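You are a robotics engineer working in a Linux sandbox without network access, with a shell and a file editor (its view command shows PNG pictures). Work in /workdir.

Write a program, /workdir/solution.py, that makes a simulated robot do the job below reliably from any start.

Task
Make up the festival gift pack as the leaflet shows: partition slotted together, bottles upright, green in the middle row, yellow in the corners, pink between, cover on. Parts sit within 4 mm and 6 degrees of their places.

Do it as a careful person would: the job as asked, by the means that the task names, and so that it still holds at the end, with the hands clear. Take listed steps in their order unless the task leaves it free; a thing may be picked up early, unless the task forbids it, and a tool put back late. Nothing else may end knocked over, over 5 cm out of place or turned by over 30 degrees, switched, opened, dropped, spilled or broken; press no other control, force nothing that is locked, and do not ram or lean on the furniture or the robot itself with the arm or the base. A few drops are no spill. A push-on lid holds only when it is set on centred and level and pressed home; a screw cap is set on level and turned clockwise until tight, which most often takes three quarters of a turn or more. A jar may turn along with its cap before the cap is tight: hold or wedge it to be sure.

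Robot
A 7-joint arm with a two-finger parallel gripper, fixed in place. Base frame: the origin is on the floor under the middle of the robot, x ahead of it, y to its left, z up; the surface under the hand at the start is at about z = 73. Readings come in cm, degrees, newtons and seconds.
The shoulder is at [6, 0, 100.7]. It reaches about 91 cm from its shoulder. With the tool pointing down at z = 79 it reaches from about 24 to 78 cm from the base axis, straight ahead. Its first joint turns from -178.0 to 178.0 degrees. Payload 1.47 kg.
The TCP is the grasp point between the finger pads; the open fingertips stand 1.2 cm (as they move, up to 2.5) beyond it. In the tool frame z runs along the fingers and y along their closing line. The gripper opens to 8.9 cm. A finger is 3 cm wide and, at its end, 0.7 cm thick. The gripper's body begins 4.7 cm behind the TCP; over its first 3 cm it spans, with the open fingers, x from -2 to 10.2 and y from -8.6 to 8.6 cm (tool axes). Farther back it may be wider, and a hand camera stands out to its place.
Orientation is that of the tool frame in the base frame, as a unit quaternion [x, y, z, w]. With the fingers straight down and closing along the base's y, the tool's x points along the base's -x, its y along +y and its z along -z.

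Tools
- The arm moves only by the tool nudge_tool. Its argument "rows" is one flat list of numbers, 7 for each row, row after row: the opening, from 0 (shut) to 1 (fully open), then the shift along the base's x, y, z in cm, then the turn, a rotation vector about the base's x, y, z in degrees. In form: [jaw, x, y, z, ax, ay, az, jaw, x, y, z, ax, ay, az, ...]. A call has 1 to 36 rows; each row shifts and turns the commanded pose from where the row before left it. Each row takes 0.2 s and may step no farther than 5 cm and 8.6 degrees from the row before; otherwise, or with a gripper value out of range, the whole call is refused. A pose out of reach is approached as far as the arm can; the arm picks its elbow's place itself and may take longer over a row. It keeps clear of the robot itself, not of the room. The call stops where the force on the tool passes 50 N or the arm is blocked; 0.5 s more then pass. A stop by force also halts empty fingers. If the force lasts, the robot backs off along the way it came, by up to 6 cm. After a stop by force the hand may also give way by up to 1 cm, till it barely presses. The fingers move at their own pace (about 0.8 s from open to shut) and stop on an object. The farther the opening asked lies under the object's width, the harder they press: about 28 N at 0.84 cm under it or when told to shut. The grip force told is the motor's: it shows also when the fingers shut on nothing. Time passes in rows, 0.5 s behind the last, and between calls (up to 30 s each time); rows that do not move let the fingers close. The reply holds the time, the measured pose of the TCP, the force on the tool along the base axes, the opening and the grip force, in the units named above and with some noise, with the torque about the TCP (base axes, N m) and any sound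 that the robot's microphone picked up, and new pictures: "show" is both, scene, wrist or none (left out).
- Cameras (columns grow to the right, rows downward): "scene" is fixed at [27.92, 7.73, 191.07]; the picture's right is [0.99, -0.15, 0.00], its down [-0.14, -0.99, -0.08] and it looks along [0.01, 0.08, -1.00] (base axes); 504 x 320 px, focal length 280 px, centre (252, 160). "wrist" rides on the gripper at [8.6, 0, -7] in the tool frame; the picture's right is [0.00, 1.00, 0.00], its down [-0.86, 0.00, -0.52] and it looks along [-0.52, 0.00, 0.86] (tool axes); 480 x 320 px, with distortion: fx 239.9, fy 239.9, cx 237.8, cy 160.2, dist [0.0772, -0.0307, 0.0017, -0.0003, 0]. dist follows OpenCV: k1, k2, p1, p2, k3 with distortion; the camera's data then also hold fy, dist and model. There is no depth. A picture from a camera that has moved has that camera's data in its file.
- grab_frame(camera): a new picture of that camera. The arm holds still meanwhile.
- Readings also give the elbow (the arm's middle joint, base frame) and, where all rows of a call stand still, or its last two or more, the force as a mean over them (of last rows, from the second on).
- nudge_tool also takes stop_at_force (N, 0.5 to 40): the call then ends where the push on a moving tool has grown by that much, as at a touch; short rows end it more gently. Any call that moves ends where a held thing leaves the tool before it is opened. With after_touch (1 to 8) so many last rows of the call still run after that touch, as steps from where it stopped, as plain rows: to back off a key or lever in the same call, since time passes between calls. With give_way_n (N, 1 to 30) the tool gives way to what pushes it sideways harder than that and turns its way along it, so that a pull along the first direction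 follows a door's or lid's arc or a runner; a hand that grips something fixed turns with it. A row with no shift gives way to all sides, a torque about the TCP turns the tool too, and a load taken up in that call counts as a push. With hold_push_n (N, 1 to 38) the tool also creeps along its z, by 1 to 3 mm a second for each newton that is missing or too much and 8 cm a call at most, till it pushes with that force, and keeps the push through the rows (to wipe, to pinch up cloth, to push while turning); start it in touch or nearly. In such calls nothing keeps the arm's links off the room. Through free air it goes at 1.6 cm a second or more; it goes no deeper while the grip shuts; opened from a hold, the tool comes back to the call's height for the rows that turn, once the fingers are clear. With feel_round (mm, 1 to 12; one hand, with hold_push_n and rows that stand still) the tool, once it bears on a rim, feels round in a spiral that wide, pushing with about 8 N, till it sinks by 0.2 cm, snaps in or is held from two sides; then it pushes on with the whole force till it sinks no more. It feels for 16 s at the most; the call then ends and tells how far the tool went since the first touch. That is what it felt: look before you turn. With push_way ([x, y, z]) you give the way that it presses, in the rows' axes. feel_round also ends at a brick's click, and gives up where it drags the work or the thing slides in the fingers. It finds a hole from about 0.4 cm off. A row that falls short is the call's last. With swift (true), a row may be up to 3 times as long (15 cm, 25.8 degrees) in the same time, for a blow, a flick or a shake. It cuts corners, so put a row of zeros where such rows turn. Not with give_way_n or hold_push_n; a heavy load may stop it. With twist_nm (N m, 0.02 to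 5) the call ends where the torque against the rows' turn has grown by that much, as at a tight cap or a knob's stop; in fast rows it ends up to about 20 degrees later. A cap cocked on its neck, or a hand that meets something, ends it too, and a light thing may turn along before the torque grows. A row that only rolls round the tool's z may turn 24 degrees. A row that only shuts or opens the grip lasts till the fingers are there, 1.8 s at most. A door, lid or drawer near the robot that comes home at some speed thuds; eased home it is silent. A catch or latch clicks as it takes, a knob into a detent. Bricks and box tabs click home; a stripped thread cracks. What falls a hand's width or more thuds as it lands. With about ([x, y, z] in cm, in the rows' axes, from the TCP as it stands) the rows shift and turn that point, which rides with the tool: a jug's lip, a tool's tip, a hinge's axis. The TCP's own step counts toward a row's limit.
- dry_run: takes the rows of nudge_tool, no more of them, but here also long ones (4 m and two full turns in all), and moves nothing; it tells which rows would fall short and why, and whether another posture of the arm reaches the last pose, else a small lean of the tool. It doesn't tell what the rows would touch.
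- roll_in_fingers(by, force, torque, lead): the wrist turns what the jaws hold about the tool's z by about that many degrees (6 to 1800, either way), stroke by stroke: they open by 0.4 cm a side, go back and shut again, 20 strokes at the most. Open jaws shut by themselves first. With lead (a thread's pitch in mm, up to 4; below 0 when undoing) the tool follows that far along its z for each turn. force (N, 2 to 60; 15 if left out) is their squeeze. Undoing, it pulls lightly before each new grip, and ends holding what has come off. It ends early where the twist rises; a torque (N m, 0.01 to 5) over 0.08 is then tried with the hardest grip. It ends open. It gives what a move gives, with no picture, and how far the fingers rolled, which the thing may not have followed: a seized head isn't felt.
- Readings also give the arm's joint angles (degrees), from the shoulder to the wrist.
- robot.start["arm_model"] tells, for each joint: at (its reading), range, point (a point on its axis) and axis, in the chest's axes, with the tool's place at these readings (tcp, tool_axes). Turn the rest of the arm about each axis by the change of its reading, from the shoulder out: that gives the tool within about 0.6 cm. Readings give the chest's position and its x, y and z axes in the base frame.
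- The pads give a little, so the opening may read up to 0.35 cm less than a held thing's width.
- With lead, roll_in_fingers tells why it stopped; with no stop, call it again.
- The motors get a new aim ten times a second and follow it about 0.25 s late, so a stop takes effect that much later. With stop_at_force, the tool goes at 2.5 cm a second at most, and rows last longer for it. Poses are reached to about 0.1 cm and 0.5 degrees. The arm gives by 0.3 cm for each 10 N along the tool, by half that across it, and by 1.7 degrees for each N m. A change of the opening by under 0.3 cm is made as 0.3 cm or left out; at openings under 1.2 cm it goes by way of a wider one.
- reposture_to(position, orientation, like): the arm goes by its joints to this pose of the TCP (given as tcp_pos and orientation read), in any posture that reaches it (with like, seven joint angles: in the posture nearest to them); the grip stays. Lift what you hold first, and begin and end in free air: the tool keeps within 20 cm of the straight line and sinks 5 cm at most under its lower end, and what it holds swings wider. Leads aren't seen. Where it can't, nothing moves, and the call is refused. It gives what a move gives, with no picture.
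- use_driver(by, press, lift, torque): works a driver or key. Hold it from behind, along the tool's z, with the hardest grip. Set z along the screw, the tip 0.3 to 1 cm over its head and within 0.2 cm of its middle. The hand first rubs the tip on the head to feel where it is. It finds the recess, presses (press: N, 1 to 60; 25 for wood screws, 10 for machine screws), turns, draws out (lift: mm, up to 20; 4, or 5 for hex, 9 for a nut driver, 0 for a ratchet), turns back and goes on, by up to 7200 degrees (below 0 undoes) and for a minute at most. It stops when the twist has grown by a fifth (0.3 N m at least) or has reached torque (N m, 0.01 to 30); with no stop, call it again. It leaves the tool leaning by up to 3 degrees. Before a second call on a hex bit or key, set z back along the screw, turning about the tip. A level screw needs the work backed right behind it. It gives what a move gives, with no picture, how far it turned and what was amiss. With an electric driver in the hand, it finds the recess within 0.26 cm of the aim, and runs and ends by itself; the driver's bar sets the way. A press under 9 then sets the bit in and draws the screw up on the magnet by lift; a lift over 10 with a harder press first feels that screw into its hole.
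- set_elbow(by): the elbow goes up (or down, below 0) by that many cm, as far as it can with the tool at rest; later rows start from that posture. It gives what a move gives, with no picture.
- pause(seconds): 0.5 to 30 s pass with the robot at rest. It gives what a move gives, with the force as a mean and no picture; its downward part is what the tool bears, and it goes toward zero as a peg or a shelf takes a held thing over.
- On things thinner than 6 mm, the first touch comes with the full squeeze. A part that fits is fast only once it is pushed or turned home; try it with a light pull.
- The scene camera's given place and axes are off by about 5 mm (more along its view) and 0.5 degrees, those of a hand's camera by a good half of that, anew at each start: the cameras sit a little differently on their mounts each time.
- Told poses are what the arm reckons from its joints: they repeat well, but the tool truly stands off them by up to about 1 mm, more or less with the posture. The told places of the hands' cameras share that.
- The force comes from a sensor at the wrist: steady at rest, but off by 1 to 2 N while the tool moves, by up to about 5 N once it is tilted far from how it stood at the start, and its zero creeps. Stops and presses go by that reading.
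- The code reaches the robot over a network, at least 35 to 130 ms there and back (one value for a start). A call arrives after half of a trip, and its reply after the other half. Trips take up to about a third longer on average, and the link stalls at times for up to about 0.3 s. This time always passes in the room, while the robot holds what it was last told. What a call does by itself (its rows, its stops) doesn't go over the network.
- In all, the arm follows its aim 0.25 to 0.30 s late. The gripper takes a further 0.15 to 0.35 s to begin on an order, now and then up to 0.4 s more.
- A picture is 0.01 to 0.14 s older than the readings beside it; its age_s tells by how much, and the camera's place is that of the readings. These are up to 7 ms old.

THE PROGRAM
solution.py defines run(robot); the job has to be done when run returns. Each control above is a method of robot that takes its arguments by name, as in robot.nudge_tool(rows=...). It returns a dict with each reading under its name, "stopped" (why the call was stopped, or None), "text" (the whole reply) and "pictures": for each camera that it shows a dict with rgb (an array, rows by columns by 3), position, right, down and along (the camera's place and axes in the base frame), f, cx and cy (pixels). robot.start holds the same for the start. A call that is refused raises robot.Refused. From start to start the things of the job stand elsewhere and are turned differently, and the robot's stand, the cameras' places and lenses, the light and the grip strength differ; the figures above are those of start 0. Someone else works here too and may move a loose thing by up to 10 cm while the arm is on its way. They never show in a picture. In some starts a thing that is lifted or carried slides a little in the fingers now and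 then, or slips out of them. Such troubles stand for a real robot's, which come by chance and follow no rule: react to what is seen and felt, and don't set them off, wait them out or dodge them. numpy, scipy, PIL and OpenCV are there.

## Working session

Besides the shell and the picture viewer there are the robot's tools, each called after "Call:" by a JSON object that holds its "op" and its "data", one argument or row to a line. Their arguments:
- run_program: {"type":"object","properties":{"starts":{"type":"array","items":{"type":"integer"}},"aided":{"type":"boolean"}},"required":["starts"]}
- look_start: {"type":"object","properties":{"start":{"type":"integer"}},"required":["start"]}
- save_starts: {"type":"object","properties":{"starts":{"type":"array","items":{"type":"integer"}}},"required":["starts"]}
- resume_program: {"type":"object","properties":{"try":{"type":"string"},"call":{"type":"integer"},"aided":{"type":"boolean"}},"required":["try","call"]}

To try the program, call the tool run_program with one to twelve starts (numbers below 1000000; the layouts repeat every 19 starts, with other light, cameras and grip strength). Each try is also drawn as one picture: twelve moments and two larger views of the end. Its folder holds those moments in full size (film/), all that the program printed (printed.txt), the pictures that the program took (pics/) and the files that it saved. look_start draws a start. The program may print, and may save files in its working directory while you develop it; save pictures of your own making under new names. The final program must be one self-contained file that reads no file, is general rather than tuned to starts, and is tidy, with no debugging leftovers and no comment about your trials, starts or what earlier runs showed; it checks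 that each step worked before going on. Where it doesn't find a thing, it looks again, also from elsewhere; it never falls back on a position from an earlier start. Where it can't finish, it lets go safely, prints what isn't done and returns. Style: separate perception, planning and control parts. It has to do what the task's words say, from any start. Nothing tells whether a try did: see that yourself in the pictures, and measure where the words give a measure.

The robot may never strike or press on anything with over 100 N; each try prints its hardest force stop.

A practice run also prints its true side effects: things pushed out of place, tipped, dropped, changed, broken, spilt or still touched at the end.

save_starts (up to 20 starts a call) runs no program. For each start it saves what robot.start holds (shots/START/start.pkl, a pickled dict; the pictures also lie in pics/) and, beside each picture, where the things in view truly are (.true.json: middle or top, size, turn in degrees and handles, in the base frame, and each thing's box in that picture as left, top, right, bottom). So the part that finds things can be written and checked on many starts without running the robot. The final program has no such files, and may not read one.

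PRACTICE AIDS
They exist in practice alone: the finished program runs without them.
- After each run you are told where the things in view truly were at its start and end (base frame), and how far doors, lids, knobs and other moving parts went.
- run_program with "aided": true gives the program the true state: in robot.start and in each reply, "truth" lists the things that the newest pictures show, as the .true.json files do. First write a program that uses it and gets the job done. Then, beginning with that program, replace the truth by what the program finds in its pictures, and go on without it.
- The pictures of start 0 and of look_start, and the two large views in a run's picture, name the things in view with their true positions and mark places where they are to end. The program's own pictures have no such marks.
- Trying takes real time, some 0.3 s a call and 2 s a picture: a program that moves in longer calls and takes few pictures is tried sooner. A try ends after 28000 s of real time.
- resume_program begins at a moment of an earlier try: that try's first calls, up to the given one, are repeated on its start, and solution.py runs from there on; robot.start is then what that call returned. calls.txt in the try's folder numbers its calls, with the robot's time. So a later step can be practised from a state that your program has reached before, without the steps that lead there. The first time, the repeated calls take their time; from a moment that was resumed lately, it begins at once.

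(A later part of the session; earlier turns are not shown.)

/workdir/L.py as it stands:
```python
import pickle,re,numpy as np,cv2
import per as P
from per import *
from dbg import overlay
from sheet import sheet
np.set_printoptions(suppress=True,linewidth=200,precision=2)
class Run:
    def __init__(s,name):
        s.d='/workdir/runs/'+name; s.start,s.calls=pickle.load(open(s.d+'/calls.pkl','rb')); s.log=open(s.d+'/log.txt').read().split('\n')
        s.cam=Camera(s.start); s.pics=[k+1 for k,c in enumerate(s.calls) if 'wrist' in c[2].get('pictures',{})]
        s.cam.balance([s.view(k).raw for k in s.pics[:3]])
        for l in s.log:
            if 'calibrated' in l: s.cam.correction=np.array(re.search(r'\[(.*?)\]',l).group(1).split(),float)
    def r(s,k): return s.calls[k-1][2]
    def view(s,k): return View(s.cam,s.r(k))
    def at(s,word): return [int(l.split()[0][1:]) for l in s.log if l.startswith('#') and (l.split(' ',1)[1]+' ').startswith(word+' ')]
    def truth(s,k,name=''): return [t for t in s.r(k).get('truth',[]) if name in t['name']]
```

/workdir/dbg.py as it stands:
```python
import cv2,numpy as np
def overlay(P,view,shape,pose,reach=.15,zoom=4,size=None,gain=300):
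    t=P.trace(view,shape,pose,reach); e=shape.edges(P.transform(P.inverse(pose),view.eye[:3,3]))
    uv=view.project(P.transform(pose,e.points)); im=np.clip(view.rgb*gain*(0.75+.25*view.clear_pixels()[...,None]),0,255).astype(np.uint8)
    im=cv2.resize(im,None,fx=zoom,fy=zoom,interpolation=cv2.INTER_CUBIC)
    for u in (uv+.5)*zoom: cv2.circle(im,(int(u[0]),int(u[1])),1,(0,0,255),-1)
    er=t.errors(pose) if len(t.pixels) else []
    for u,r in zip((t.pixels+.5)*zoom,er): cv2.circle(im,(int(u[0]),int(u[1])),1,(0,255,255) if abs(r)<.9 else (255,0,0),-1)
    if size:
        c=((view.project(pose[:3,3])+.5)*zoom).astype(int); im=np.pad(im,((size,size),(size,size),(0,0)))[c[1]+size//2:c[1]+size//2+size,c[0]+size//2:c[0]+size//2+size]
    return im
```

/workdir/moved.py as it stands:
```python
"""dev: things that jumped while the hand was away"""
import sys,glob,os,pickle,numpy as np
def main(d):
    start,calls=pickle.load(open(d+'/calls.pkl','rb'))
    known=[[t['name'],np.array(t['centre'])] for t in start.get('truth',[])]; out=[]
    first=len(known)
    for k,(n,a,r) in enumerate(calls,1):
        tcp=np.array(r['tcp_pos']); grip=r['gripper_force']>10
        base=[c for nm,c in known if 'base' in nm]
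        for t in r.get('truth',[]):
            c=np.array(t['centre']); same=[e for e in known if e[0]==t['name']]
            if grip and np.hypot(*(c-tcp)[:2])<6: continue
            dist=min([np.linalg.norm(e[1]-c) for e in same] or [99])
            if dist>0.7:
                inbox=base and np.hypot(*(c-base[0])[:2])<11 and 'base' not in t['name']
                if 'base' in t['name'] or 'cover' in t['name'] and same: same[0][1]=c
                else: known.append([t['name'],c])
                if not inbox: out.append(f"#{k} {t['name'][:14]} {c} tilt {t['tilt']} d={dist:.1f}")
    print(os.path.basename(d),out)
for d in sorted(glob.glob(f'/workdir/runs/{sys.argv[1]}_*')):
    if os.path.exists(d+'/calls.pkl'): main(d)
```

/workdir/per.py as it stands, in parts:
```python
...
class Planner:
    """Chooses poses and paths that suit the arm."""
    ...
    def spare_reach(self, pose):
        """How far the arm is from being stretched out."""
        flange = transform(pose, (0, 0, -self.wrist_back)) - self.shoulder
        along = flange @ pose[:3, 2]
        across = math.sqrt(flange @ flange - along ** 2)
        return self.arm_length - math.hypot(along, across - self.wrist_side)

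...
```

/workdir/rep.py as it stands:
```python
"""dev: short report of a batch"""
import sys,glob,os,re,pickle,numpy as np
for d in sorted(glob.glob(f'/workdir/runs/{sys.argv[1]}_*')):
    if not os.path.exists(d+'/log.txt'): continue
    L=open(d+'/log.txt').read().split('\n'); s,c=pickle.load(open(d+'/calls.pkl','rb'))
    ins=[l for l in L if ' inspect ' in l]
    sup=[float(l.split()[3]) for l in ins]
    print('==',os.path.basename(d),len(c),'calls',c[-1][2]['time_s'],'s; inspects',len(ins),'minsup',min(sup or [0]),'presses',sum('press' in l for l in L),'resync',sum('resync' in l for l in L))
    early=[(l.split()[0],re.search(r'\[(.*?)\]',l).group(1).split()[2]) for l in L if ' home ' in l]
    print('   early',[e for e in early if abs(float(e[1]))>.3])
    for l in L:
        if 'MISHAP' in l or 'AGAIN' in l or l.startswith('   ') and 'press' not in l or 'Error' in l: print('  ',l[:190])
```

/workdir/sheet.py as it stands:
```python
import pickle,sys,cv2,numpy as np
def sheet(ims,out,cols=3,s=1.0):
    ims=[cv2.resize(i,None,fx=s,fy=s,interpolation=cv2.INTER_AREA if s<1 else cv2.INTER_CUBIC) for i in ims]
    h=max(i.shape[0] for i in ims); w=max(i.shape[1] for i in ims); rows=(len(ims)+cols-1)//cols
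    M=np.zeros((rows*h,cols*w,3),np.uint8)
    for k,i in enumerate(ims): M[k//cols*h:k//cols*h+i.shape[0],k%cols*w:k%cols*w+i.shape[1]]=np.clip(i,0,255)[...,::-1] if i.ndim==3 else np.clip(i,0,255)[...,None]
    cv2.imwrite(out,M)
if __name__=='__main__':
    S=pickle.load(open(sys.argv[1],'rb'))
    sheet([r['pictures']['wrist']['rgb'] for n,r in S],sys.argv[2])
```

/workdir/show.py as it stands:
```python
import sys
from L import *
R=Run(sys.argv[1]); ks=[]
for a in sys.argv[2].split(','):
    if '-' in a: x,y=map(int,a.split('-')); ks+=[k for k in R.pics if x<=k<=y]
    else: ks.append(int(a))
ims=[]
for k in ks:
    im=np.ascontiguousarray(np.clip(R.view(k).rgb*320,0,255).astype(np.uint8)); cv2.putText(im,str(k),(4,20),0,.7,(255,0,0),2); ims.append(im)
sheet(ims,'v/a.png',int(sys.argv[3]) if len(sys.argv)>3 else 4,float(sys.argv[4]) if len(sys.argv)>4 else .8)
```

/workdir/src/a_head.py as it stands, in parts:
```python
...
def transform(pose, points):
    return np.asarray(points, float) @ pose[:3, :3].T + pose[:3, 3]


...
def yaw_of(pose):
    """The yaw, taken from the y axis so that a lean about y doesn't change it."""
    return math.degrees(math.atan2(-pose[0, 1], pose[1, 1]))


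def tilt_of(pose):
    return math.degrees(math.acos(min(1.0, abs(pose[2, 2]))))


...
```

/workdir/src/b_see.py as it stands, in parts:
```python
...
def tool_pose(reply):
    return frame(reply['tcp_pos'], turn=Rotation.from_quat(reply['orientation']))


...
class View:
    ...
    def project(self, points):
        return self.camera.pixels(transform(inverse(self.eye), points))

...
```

Call:
{"op": "run_program", "data": {
  "starts": [0,3,5],
  "aided": true
}}

```text
start 0: the program ran to its end; ended at 806 s after 302 calls; force stops 0; side effects: none; picture: runs/014_start0/film.png
truly, at the start (base frame, cm): gift pack base middle [31.3, 34.1, 76.0], turned 71.0 degrees; gift pack cover middle [16.3, 65.4, 79.5], turned -38.0 degrees; long partition strip middle [8.3, 55.0, 76.8], turned -38.0 degrees; long partition strip middle [9.7, 56.8, 76.8], turned -38.0 degrees; short partition strip middle [4.1, 49.6, 76.8], turned -38.0 degrees; short partition strip middle [5.5, 51.4, 76.8], turned -38.0 degrees; short partition strip middle [6.9, 53.2, 76.8], turned -38.0 degrees; mango sherbet bottle middle [49.2, 1.7, 80.0], turned 72.0 degrees; rose sherbet bottle middle [54.8, -4.0, 80.0], turned 63.0 degrees; rose sherbet bottle middle [60.3, 1.3, 80.0], turned 45.0 degrees; mango sherbet bottle middle [54.6, 7.0, 80.0], turned 54.0 degrees; khus sherbet bottle middle [41.6, 7.7, 80.0], turned -62.0 degrees; khus sherbet bottle middle [48.9, 14.6, 80.0], turned 51.0 degrees; khus sherbet bottle middle [54.5, 18.0, 80.0], turned 45.0 degrees; khus sherbet bottle middle [59.9, 23.4, 80.0], turned 27.0 degrees; mango sherbet bottle middle [60.1, 12.3, 80.0], turned 36.0 degrees
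truly, at the end (base frame, cm): gift pack base middle [31.3, 34.2, 76.0], turned 71.0 degrees; gift pack cover middle [31.2, 34.2, 83.7], turned -109.0 degrees; long partition strip middle [28.8, 35.1, 76.8], turned -109.0 degrees; long partition strip middle [33.8, 33.4, 76.8], turned -109.0 degrees; short partition strip middle [33.0, 39.3, 76.8], turned 161.0 degrees; short partition strip middle [29.5, 29.3, 76.8], turned 161.0 degrees; mango sherbet bottle middle [33.6, 24.9, 80.0], turned 112.0 degrees; rose sherbet bottle middle [35.4, 30.0, 80.0], turned 113.0 degrees; rose sherbet bottle middle [27.2, 38.4, 80.0], turned 105.0 degrees; mango sherbet bottle middle [23.6, 28.4, 80.0], turned 104.0 degrees; khus sherbet bottle middle [28.6, 26.6, 80.0], turned -24.0 degrees; khus sherbet bottle middle [30.3, 31.6, 80.0], turned 85.0 degrees; khus sherbet bottle middle [32.2, 36.6, 80.0], turned 79.0 degrees; khus sherbet bottle middle [34.1, 41.7, 80.0], turned 60.0 degrees; mango sherbet bottle middle [28.9, 43.4, 80.0], turned 86.0 degrees; rose sherbet bottle middle [25.3, 33.5, 80.0], turned -2.0 degrees
The gift pack is made up.

start 3: the program ran to its end; ended at 860 s after 340 calls; force stops 0; side effects: none; picture: runs/014_start3/film.png
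truly, at the start (base frame, cm): gift pack base middle [32.9, 51.5, 76.0], turned 107.0 degrees; gift pack cover middle [14.8, 80.3, 79.5], turned -39.0 degrees; long partition strip middle [6.6, 70.1, 76.8], turned -39.0 degrees; long partition strip middle [8.0, 71.9, 76.8], turned -39.0 degrees; short partition strip middle [2.3, 64.7, 76.8], turned -39.0 degrees; short partition strip middle [3.7, 66.5, 76.8], turned -39.0 degrees; short partition strip middle [5.2, 68.3, 76.8], turned -39.0 degrees; mango sherbet bottle middle [44.6, 20.2, 80.0], turned 20.0 degrees; rose sherbet bottle middle [50.6, 13.6, 80.0], turned 57.0 degrees; rose sherbet bottle middle [56.5, 18.4, 80.0], turned 39.0 degrees; mango sherbet bottle middle [51.4, 24.6, 80.0], turned 48.0 degrees; khus sherbet bottle middle [40.4, 26.0, 80.0], turned 12.0 degrees; khus sherbet bottle middle [46.3, 30.8, 80.0], turned 57.0 degrees; khus sherbet bottle middle [52.2, 35.6, 80.0], turned 39.0 degrees; khus sherbet bottle middle [56.5, 40.9, 80.0], turned -122.0 degrees; mango sherbet bottle middle [57.1, 31.4, 80.0], turned -140.0 degrees
truly, at the end (base frame, cm): gift pack base middle [32.9, 51.5, 76.0], turned 107.0 degrees; gift pack cover middle [32.9, 51.4, 83.7], turned -73.0 degrees; long partition strip middle [30.3, 50.7, 76.8], turned -73.0 degrees; short partition strip middle [34.5, 46.4, 76.8], turned -163.0 degrees; short partition strip middle [31.2, 56.5, 76.8], turned -163.0 degrees; mango sherbet bottle middle [25.4, 57.5, 80.0], turned 65.0 degrees; rose sherbet bottle middle [27.1, 52.5, 80.0], turned 110.0 degrees; rose sherbet bottle middle [37.2, 55.6, 80.0], turned 80.0 degrees; mango sherbet bottle middle [40.2, 45.4, 80.0], turned 73.0 degrees; khus sherbet bottle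 middle [35.2, 43.8, 80.0], turned 31.0 degrees; khus sherbet bottle middle [31.9, 53.9, 80.0], turned 83.0 degrees; khus sherbet bottle middle [33.7, 49.0, 80.0], turned 63.0 degrees; khus sherbet bottle middle [30.6, 59.2, 80.0], turned -93.0 degrees; mango sherbet bottle middle [35.6, 60.6, 80.0], turned -107.0 degrees; rose sherbet bottle middle [38.7, 50.5, 80.0], turned 56.0 degrees; rose sherbet bottle middle [28.7, 47.2, 80.0], turned 108.0 degrees
yellow bottle: the part slipped out of the fingers
yellow bottle: the part slipped out of the fingers
The gift pack is made up.

start 5: the program ran to its end; ended at 907 s after 389 calls; force stops 0; side effects: none; picture: runs/014_start5/film.png
truly, at the start (base frame, cm): gift pack base middle [43.1, 45.7, 76.0], turned -143.0 degrees; gift pack cover middle [23.2, 69.7, 79.5], turned -44.0 degrees; long partition strip middle [14.1, 60.4, 76.8], turned -44.0 degrees; long partition strip middle [15.7, 62.0, 76.8], turned -44.0 degrees; short partition strip middle [9.2, 55.5, 76.8], turned -44.0 degrees; short partition strip middle [10.9, 57.1, 76.8], turned -44.0 degrees; short partition strip middle [12.5, 58.7, 76.8], turned -44.0 degrees; mango sherbet bottle middle [53.0, 16.7, 80.0], turned 76.0 degrees; rose sherbet bottle middle [58.4, 9.9, 80.0], turned 126.0 degrees; rose sherbet bottle middle [64.0, 17.1, 80.0], turned 49.0 degrees; mango sherbet bottle middle [58.0, 22.4, 80.0], turned 58.0 degrees; khus sherbet bottle middle [47.0, 22.0, 80.0], turned 22.0 degrees; khus sherbet bottle middle [52.0, 27.7, 80.0], turned 67.0 degrees; khus sherbet bottle middle [57.0, 33.4, 80.0], turned 49.0 degrees; khus sherbet bottle middle [62.0, 39.1, 80.0], turned 31.0 degrees; mango sherbet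 bottle middle [63.0, 28.1, 80.0], turned 40.0 degrees
truly, at the end (base frame, cm): gift pack base middle [43.1, 45.6, 76.0], turned -143.0 degrees; gift pack cover middle [23.2, 69.7, 79.5], turned -44.0 degrees; long partition strip middle [41.5, 47.7, 76.8], turned -143.0 degrees; long partition strip middle [44.7, 43.5, 76.8], turned -143.0 degrees; short partition strip middle [43.1, 45.6, 76.8], turned -52.0 degrees; short partition strip middle [47.4, 48.8, 76.8], turned -51.0 degrees; short partition strip middle [38.9, 42.5, 76.8], turned -52.0 degrees; mango sherbet bottle middle [53.0, 16.7, 80.0], turned 76.0 degrees; rose sherbet bottle middle [48.3, 42.9, 80.0], turned 161.0 degrees; rose sherbet bottle middle [42.1, 51.5, 80.0], turned 88.0 degrees; mango sherbet bottle middle [46.1, 54.1, 80.0], turned 85.0 degrees; khus sherbet bottle middle [49.4, 50.4, 80.0], turned 42.0 degrees; khus sherbet bottle middle [45.2, 47.2, 80.0], turned 86.0 degrees; khus sherbet bottle middle [40.9, 44.1, 80.0], turned 67.0 degrees; khus sherbet bottle middle [36.7, 41.0, 80.0], turned 48.0 degrees; mango sherbet bottle middle [33.5, 45.2, 80.0], turned 71.0 degrees
long strip: the fingers met something on their way down
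short strip: the fingers met something on their way down
pink bottle: the part slipped out of the fingers
yellow bottle: the fingers met something on their way down
yellow bottle: the fingers met something on their way down
yellow bottle: the fingers met something on their way down
yellow bottle: the fingers met something on their way down
yellow bottle: the fingers met something on their way down
Stopped: the yellow bottle could not be put in its place.
Not put in place: yellow bottle, yellow bottle, yellow bottle, cover
```

```bash
cd /workdir && python rep.py 014; python moved.py 014; grep -n "MISHAP" -B7 runs/014_start5/log.txt | cut -c1-260 | head -90
```

```text
== 014_start0 302 calls 806.3 s; inspects 19 minsup 0.61 presses 0 resync 6
   early []
== 014_start3 340 calls 859.5 s; inspects 24 minsup 0.29 presses 0 resync 4
   early [('#226', '0.46'), ('#241', '0.66')]
      #252 t=647.0 [51.46, 24.51, 93.38] gap 0.0 stop=stopped in row 6: the held thing left the tool; the commande []
   #252 MISHAP the part slipped out of the fingers
      #269 t=680.2 [51.26, 24.53, 93.83] gap 0.0 stop=stopped in row 6: the held thing left the tool; the commande []
   #269 MISHAP the part slipped out of the fingers
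== 014_start5 389 calls 906.6 s; inspects 32 minsup 0.05 presses 4 resync 2
   early []
   #21 MISHAP the fingers met something on their way down
   #92 MISHAP the fingers met something on their way down
      #234 t=566.5 [73.14, 28.2, 95.76] gap 0.0 stop=stopped in row 8: the held thing left the tool; the commande []
   #234 MISHAP the part slipped out of the fingers
      #298 t=723.5 [46.14, 54.11, 100.95] gap 2.88 stop= ['out of reach, approached as far as the arm can: row 4 (row 4: the arm is stretched; short by 0.6 cm and 0.0 degrees)']
   #318 MISHAP the fingers met something on their way down
   #334 MISHAP the fingers met something on their way down
   #350 MISHAP the fingers met something on their way down
   #366 MISHAP the fingers met something on their way down
   #382 MISHAP the fingers met something on their way down
014_start0 ['#7 rose sherbet b [63.6  6.6 80. ] tilt 0 d=6.2']
014_start3 []
014_start5 []
1-#15 calibrated [-0.08 -0.4   0.08 -0.17  0.02 -0.01] [[43.07 45.71 79.1 ] yaw 36.5 tilt 0.0 sup 0.97 n 1674 sd [0.   0.   0.01 0.   0.   0.02]]
2-#17 strips (<[15.71 62.1  79.9 ] yaw -44.4 tilt 0.0> <[14.12 60.43 79.9 ] yaw -44.4 tilt 0.0>)
3-#18 strip [[14.1  60.42 79.9 ] yaw -44.5 tilt 0.0 sup 0.76 n 98 sd [0.01 0.01 0.   0.   0.   0.05]]
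4-#19 strip hover 0 [[14.08 60.4  79.9 ] yaw -44.5 tilt 0.0 sup 0.79 n 61 sd [0. 0. 0. 0. 0. 0.]]
5:#21 MISHAP the fingers met something on their way down
--
45-#79 down [ 0.    0.04 -0.01]
46-#80 home True [ 0.01  0.06 -0.01]
47-#85 base [[43.06 45.69 79.1 ] yaw 36.6 tilt 0.0 sup 0.92 n 392 sd [0.01 0.   0.   0.   0.   0.04]]
48-#85 inspect short 1.00 [ 0.   -0.11 -0.04] 0.15
49-#88 strips (<[10.75 57.16 79.9 ] yaw -44.4 tilt 0.0> <[12.61 58.69 79.9 ] yaw -44.4 tilt 0.0>)
50-#89 strip [[10.79 57.17 79.9 ] yaw -44.5 tilt 0.0 sup 1.00 n 80 sd [0.03 0.01 0.   0.   0.   0.07]]
51-#90 strip hover 0 [[10.78 57.16 79.9 ] yaw -44.5 tilt 0.0 sup 0.84 n 62 sd [0. 0. 0. 0. 0. 0.]]
52:#92 MISHAP the fingers met something on their way down
--
130-#222 down [-0.03  0.02 -0.01]
131-#223 home True [-0.    0.06 -0.01]
132-#228 base [[43.08 45.66 79.1 ] yaw 36.5 tilt 0.0 sup 0.81 n 323 sd [0.01 0.01 0.   0.   0.   0.05]]
133-#228 inspect pink 0.64 [0.1  0.01 0.05] 0.00
134-#231 cap 24 [[74.05 28.53 86.33] yaw -0.0 tilt 0.0 sup 0.91 n 101 sd [0.01 0.01 0.03 0.   0.   0.  ]]
135-#233 gripped 2.88 [0.77 0.   0.68]
136-   #234 t=566.5 [73.14, 28.2, 95.76] gap 0.0 stop=stopped in row 8: the held thing left the tool; the commande []
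137:#234 MISHAP the part slipped out of the fingers
--
178-#301 home True [-0.16 -0.49 -0.02]
179-#306 base [[43.09 45.68 79.1 ] yaw 36.4 tilt 0.0 sup 0.86 n 260 sd [0.01 0.01 0.   0.   0.   0.05]]
180-#306 inspect yellow 0.30 [-0.07 -0.03 -0.47] 0.00
181-#309 base [[43.08 45.68 79.1 ] yaw 36.4 tilt 0.0 sup 0.86 n 261 sd [0.01 0.01 0.   0.   0.   0.06]]
182-#309 inspect yellow 0.69 [-0.41 -0.22  0.36] 0.00
183-#313 bottles ((yellow [52.96 16.74 86.39]) (yellow [68.06 33.8  86.32]) (yellow [46.21 54.15 86.43]))
184-#316 cap 12 [[46.15 54.18 86.36] yaw -0.0 tilt 0.0 sup 0.93 n 98 sd [0.01 0.01 0.02 0.   0.   0.  ]]
185:#318 MISHAP the fingers met something on their way down
186-#322 base [[43.09 45.69 79.1 ] yaw 36.5 tilt 0.0 sup 0.88 n 265 sd [0.01 0.01 0.   0.   0.   0.05]]
187-#322 inspect yellow 0.31 [-0.11 -0.04 -0.35] 0.00
188-#325 base [[43.08 45.67 79.1 ] yaw 36.5 tilt 0.0 sup 0.81 n 254 sd [0.01 0.01 0.   0.   0.   0.06]]
189-#325 inspect yellow 0.51 [-0.36 -0.16  0.66] 0.00
190-#329 bottles ((yellow [52.98 16.77 86.43]) (yellow [68.07 33.82 86.28]) (yellow [46.23 54.1  86.51]))
191-#332 cap 12 [[46.15 54.18 86.38] yaw -0.0 tilt 0.0 sup 0.85 n 93 sd [0.01 0.01 0.02 0.   0.   0.  ]]
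192:#334 MISHAP the fingers met something on their way down
193-#338 base [[43.08 45.66 79.1 ] yaw 36.5 tilt 0.0 sup 0.87 n 263 sd [0.01 0.01 0.   0.   0.   0.05]]
194-#338 inspect yellow 0.34 [-0.05 -0.02 -0.48] 0.00
195-#341 base [[43.08 45.68 79.1 ] yaw 36.4 tilt 0.0 sup 0.83 n 257 sd [0.01 0.01 0.   0.   0.   0.06]]
196-#341 inspect yellow 0.63 [-0.4  -0.21  0.38] 0.00
197-#345 bottles ((yellow [52.97 16.76 86.4 ]) (yellow [68.09 33.83 86.22]) (yellow [46.18 54.2  86.35]))
198-#348 cap 12 [[46.14 54.18 86.37] yaw -0.0 tilt 0.0 sup 0.93 n 97 sd [0.01 0.01 0.02 0.   0.   0.  ]]
199:#350 MISHAP the fingers met something on their way down
200-#354 base [[43.09 45.67 79.1 ] yaw 36.5 tilt 0.0 sup 0.86 n 259 sd [0.01 0.01 0.   0.   0.   0.05]]
201-#354 inspect yellow 0.32 [-0.08 -0.   -0.47] 0.00
202-#357 base [[43.08 45.66 79.1 ] yaw 36.5 tilt 0.0 sup 0.85 n 260 sd [0.01 0.01 0.   0.   0.   0.06]]
203-#357 inspect yellow 0.47 [-0.36 -0.15  0.64] 0.00
204-#361 bottles ((yellow [52.98 16.76 86.42]) (yellow [68.07 33.81 86.31]) (yellow [46.25 54.06 86.57]))
205-#364 cap 12 [[46.15 54.17 86.36] yaw -0.0 tilt 0.0 sup 0.87 n 92 sd [0.01 0.01 0.02 0.   0.   0.  ]]
206:#366 MISHAP the fingers met something on their way down
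207-#370 base [[43.07 45.68 79.1 ] yaw 36.5 tilt 0.0 sup 0.87 n 264 sd [0.01 0.01 0.   0.   0.   0.05]]
208-#370 inspect yellow 0.38 [-0.04 -0.03 -0.56] 0.00
209-#373 base [[43.07 45.67 79.1 ] yaw 36.5 tilt 0.0 sup 0.83 n 257 sd [0.01 0.01 0.   0.   0.   0.06]]
210-#373 inspect yellow 0.61 [-0.38 -0.16  0.63] 0.00
211-#377 bottles ((yellow [52.99 16.77 86.42]) (yellow [68.09 33.83 86.27]) (yellow [46.24 54.11 86.5 ]))
212-#380 cap 12 [[46.15 54.18 86.34] yaw -0.0 tilt 0.0 sup 0.90 n 94 sd [0.01 0.01 0.02 0.   0.   0.  ]]
213:#382 MISHAP the fingers met something on their way down
```

```bash
cd /workdir && sed -n 168,178p runs/014_start5/log.txt | cut -c1-250; grep -h resync runs/014_*/log.txt | tr '\n' ' '; cat > t21.py <<'E'
from L import *
R=Run('014_start5')
for k in list(range(18,23))+list(range(90,93))+list(range(295,302))+list(range(315,319)):
    r=R.r(k); T=tool_pose(r); a=R.calls[k-1][1]; rows=np.array(a.get('rows',[0]*7)).reshape(-1,7)
    print(k,R.calls[k-1][0][:5],len(rows),rows[:,1:4].sum(0),r['tcp_pos'],f'yaw {yaw_of(T):.1f} tilt {tilt_of(T):.1f}',r['wrist_force'],r['finger_gap'],np.array(r['joint angles']).round(),(r['stopped'] or '')[:18])
print(R.r(298)['text'][-300:])
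E
python t21.py; python show.py 014_start5 19,90,298,299,305,306,308,316 4 .9
```

```text
#290 base [[43.08 45.67 79.1 ] yaw 36.6 tilt 0.0 sup 0.83 n 269 sd [0.01 0.01 0.   0.   0.   0.05]]
#290 inspect yellow 0.84 [ 0.02  0.05 -0.02] 0.00
#293 cap 0 [[57.99 22.39 86.28] yaw -0.0 tilt 0.0 sup 0.82 n 76 sd [0.01 0.01 0.02 0.   0.   0.  ]]
#295 gripped 2.88 [-0.02  0.01  0.52]
#297 base [[43.1  45.71 79.1 ] yaw 36.5 tilt 0.0 sup 0.91 n 107 sd [0.01 0.01 0.   0.   0.   0.08]]
   #298 t=723.5 [46.14, 54.11, 100.95] gap 2.88 stop= ['out of reach, approached as far as the arm can: row 4 (row 4: the arm is stretched; short by 0.6 cm and 0.0 degrees)']
#298 resync 6.56
#298 over [-0.21 -0.61  6.53]
#298 base [[43.08 45.68 79.1 ] yaw 36.4 tilt 0.0 sup 0.91 n 132 sd [0.01 0.01 0.   0.   0.   0.07]]
#300 down [-0.18 -0.52 -0.02]
#301 home True [-0.16 -0.49 -0.02]
#41 resync 0.17 #115 resync 0.15 #193 resync 0.15 #204 resync 0.14 #223 resync 0.15 #268 resync 0.14 #27 resync 0.15 #41 resync 0.13 #57 resync 0.14 #182 resync 0.14 #59 resync 0.18 #298 resync 6.56 18 nudge 4 [ 1.53  2.15 -3.  ] [16.76, 57.94, 90.7] yaw -44.6 tilt 29.2 [-0.4, -0.1, 0.3] 8.89 [ 69.  18.   3. 109.  37.  44. -88.] 
19 nudge 8 [-2.65  2.47 -6.86] [14.14, 60.44, 83.85] yaw -44.5 tilt 0.1 [0.0, 0.2, 0.4] 1.41 [ 87.  35.  -6.  91.   4.  55. -56.] 
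20 nudge 9 [-0.02 -0.02 -3.2 ] [14.2, 60.51, 81.48] yaw -44.5 tilt 0.1 [0.2, -0.2, 1.1] 1.41 [ 86.  37.  -5.  91.   4.  52. -56.] stopped in row 9: 
21 nudge 3 [-0.12 -0.11 -0.83] [14.15, 60.47, 81.45] yaw -44.5 tilt 0.5 [0.2, 0.1, 1.0] 1.41 [ 86.  36.  -5.  92.   4.  51. -55.] stopped in row 3: 
22 nudge 9 [ 0.    0.   16.65] [14.12, 60.38, 98.19] yaw -44.6 tilt 0.1 [-0.3, -0.1, 0.3] 1.41 [ 84.  28.  -3.  77.   2.  75. -54.] 
90 nudge 8 [-2.58  2.49 -6.86] [10.85, 57.18, 83.86] yaw -44.5 tilt 0.1 [0.0, 0.1, 0.6] 1.43 [ 87.  28.  -2. 101.   2.  51. -51.] 
91 nudge 9 [-0.01 -0.01 -3.2 ] [10.86, 57.24, 81.56] yaw -44.6 tilt 0.3 [0.0, 0.1, 0.8] 1.43 [ 87.  30.  -2. 102.   1.  48. -51.] stopped in row 9: 
92 nudge 3 [-0.08 -0.08 -0.91] [10.8, 57.25, 81.49] yaw -44.6 tilt 0.3 [-0.1, 0.1, 0.6] 1.43 [ 87.  30.  -2. 102.   1.  48. -51.] stopped in row 3: 
295 nudge 6 [0. 0. 0.] [58.0, 22.41, 86.8] yaw -156.8 tilt 0.1 [-0.3, -0.2, 0.2] 2.88 [ 23.  24.   1. 102.  -0.  54.   0.] 
296 nudge 14 [ 0.    0.   14.22] [58.0, 22.49, 100.99] yaw -156.8 tilt 0.2 [-0.1, 0.0, -1.9] 2.88 [22. 18.  1. 87. -0. 75.  0.] 
297 nudge 16 [-13.58  24.93  -0.03] [44.42, 47.39, 101.01] yaw -126.6 tilt 0.1 [-0.5, 0.1, -1.4] 2.88 [42. 28. 14. 72. -7. 80.  1.] 
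298 nudge 10 [ 1.94  7.4  -6.6 ] [46.14, 54.11, 100.95] yaw -126.6 tilt 0.3 [0.2, 0.3, -1.8] 2.88 [ 51.  58.  12.  21. -10. 101.   2.] 
299 nudge 36 [  0.     0.   -12.35] [46.2, 54.19, 88.81] yaw -126.6 tilt 0.1 [-0.2, 0.2, -1.1] 2.88 [48. 47.  9. 61. -7. 72.  3.] 
300 nudge 11 [ 0.    0.   -2.27] [46.17, 54.2, 86.8] yaw -126.6 tilt 0.1 [-0.5, 0.0, 0.2] 2.88 [48. 48.  9. 63. -7. 69.  3.] stopped in row 11:
301 nudge 5 [ 0.    0.   -0.68] [46.19, 54.23, 86.8] yaw -126.6 tilt 0.1 [-0.8, -0.2, 0.5] 2.88 [48. 48.  9. 63. -7. 69.  3.] stopped in row 5: 
315 nudge 3 [ 0.    0.   -0.18] [42.95, 49.7, 97.94] yaw -126.7 tilt 12.1 [-0.6, -0.3, 0.1] 4.73 [53. 20.  0. 93.  0. 55.  0.] 
316 nudge 6 [ 2.98  4.01 -7.1 ] [45.94, 53.74, 90.82] yaw -126.7 tilt 12.1 [-0.4, -0.3, 0.1] 4.73 [53. 33.  0. 84. -0. 50.  0.] 
317 nudge 10 [-0.06  0.03 -3.97] [45.84, 53.79, 87.74] yaw -126.7 tilt 12.1 [-0.6, -0.2, 1.1] 4.73 [53. 35.  1. 87. -1. 46.  0.] stopped in row 10:
318 nudge 3 [ 0.   -0.01 -0.88] [45.84, 53.82, 87.75] yaw -126.7 tilt 12.1 [-0.8, -0.1, 0.7] 4.73 [53. 35.  1. 86. -1. 46.  1.] stopped in row 3: 
ow: [22.49, 22.21, 111.79]
out of reach, approached as far as the arm can: row 4 (row 4: the arm is stretched; short by 0.6 cm and 0.0 degrees)
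joints allow a turn about the tool's z of: [180.0, -180.0]
chest position: [0.0, 0.0, 100.7]
chest axes: [[1.0, 0.0, 0.0], [0.0, 1.0, 0.0], [0.0, 0.0, 1.0]]Traceback (most recent call last):
  File "/workdir/show.py", line 9, in <module>
    im=np.ascontiguousarray(np.clip(R.view(k).rgb*320,0,255).astype(np.uint8)); cv2.putText(im,str(k),(4,20),0,.7,(255,0,0),2); ims.append(im)
                                    ~~~~~~^^^
  File "/workdir/L.py", line 15, in view
    def view(s,k): return View(s.cam,s.r(k))
                          ~~~~^^^^^^^^^^^^^^
  File "/workdir/per.py", line 197, in __init__
    picture = reply['pictures']['wrist']
              ~~~~~~~~~~~~~~~~~^^^^^^^^^
KeyError: 'wrist'
```

View /workdir/v/a.png

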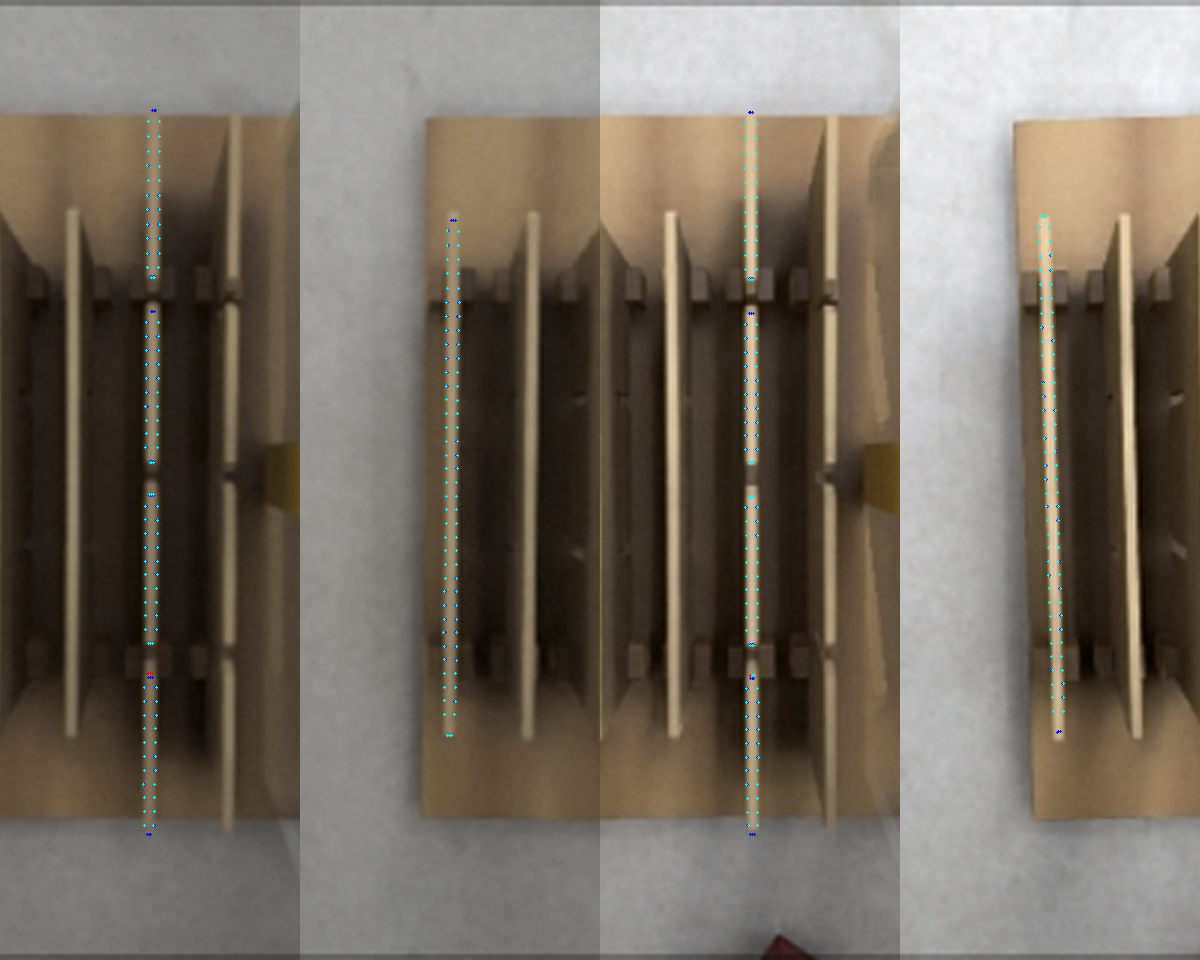

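```bash
cd /workdir && grep -h " inspect " runs/014_start{0,3}/log.txt | cut -c1-70 | paste - - | column -t -s$'\t' | head -30; cat > t26.py <<'E'
from L import *
R=Run('014_start5'); pl=Planner(R.start,R.cam)
print(pl.spare_reach(tool_pose(R.r(298))))
v=R.view(19); im=np.ascontiguousarray(np.clip(v.rgb*500,0,255).astype(np.uint8)); z=5
im=cv2.resize(im,None,fx=z,fy=z,interpolation=cv2.INTER_CUBIC)
for y,zz in ((.7,2.45),(1.4,2.45),(1.4,1.58),(2.13,1.58),(2.13,0)):
    for sy in (1,-1):
        u=(v.project(transform(v.tool,(1.5,sy*y,zz)))+.5)*z; cv2.circle(im,(int(u[0]),int(u[1])),3,(255,0,0),-1)
a=im[150*z:300*z,170*z:310*z]
b=cv2.resize(np.clip(R.view(306).rgb*320,0,255).astype(np.uint8),None,fx=2.3,fy=2.3)
sheet([a,b],'v/a.png',2,.75)
E
python t26.py
```

```text
0.0202683172998519bash: column: command not found
```

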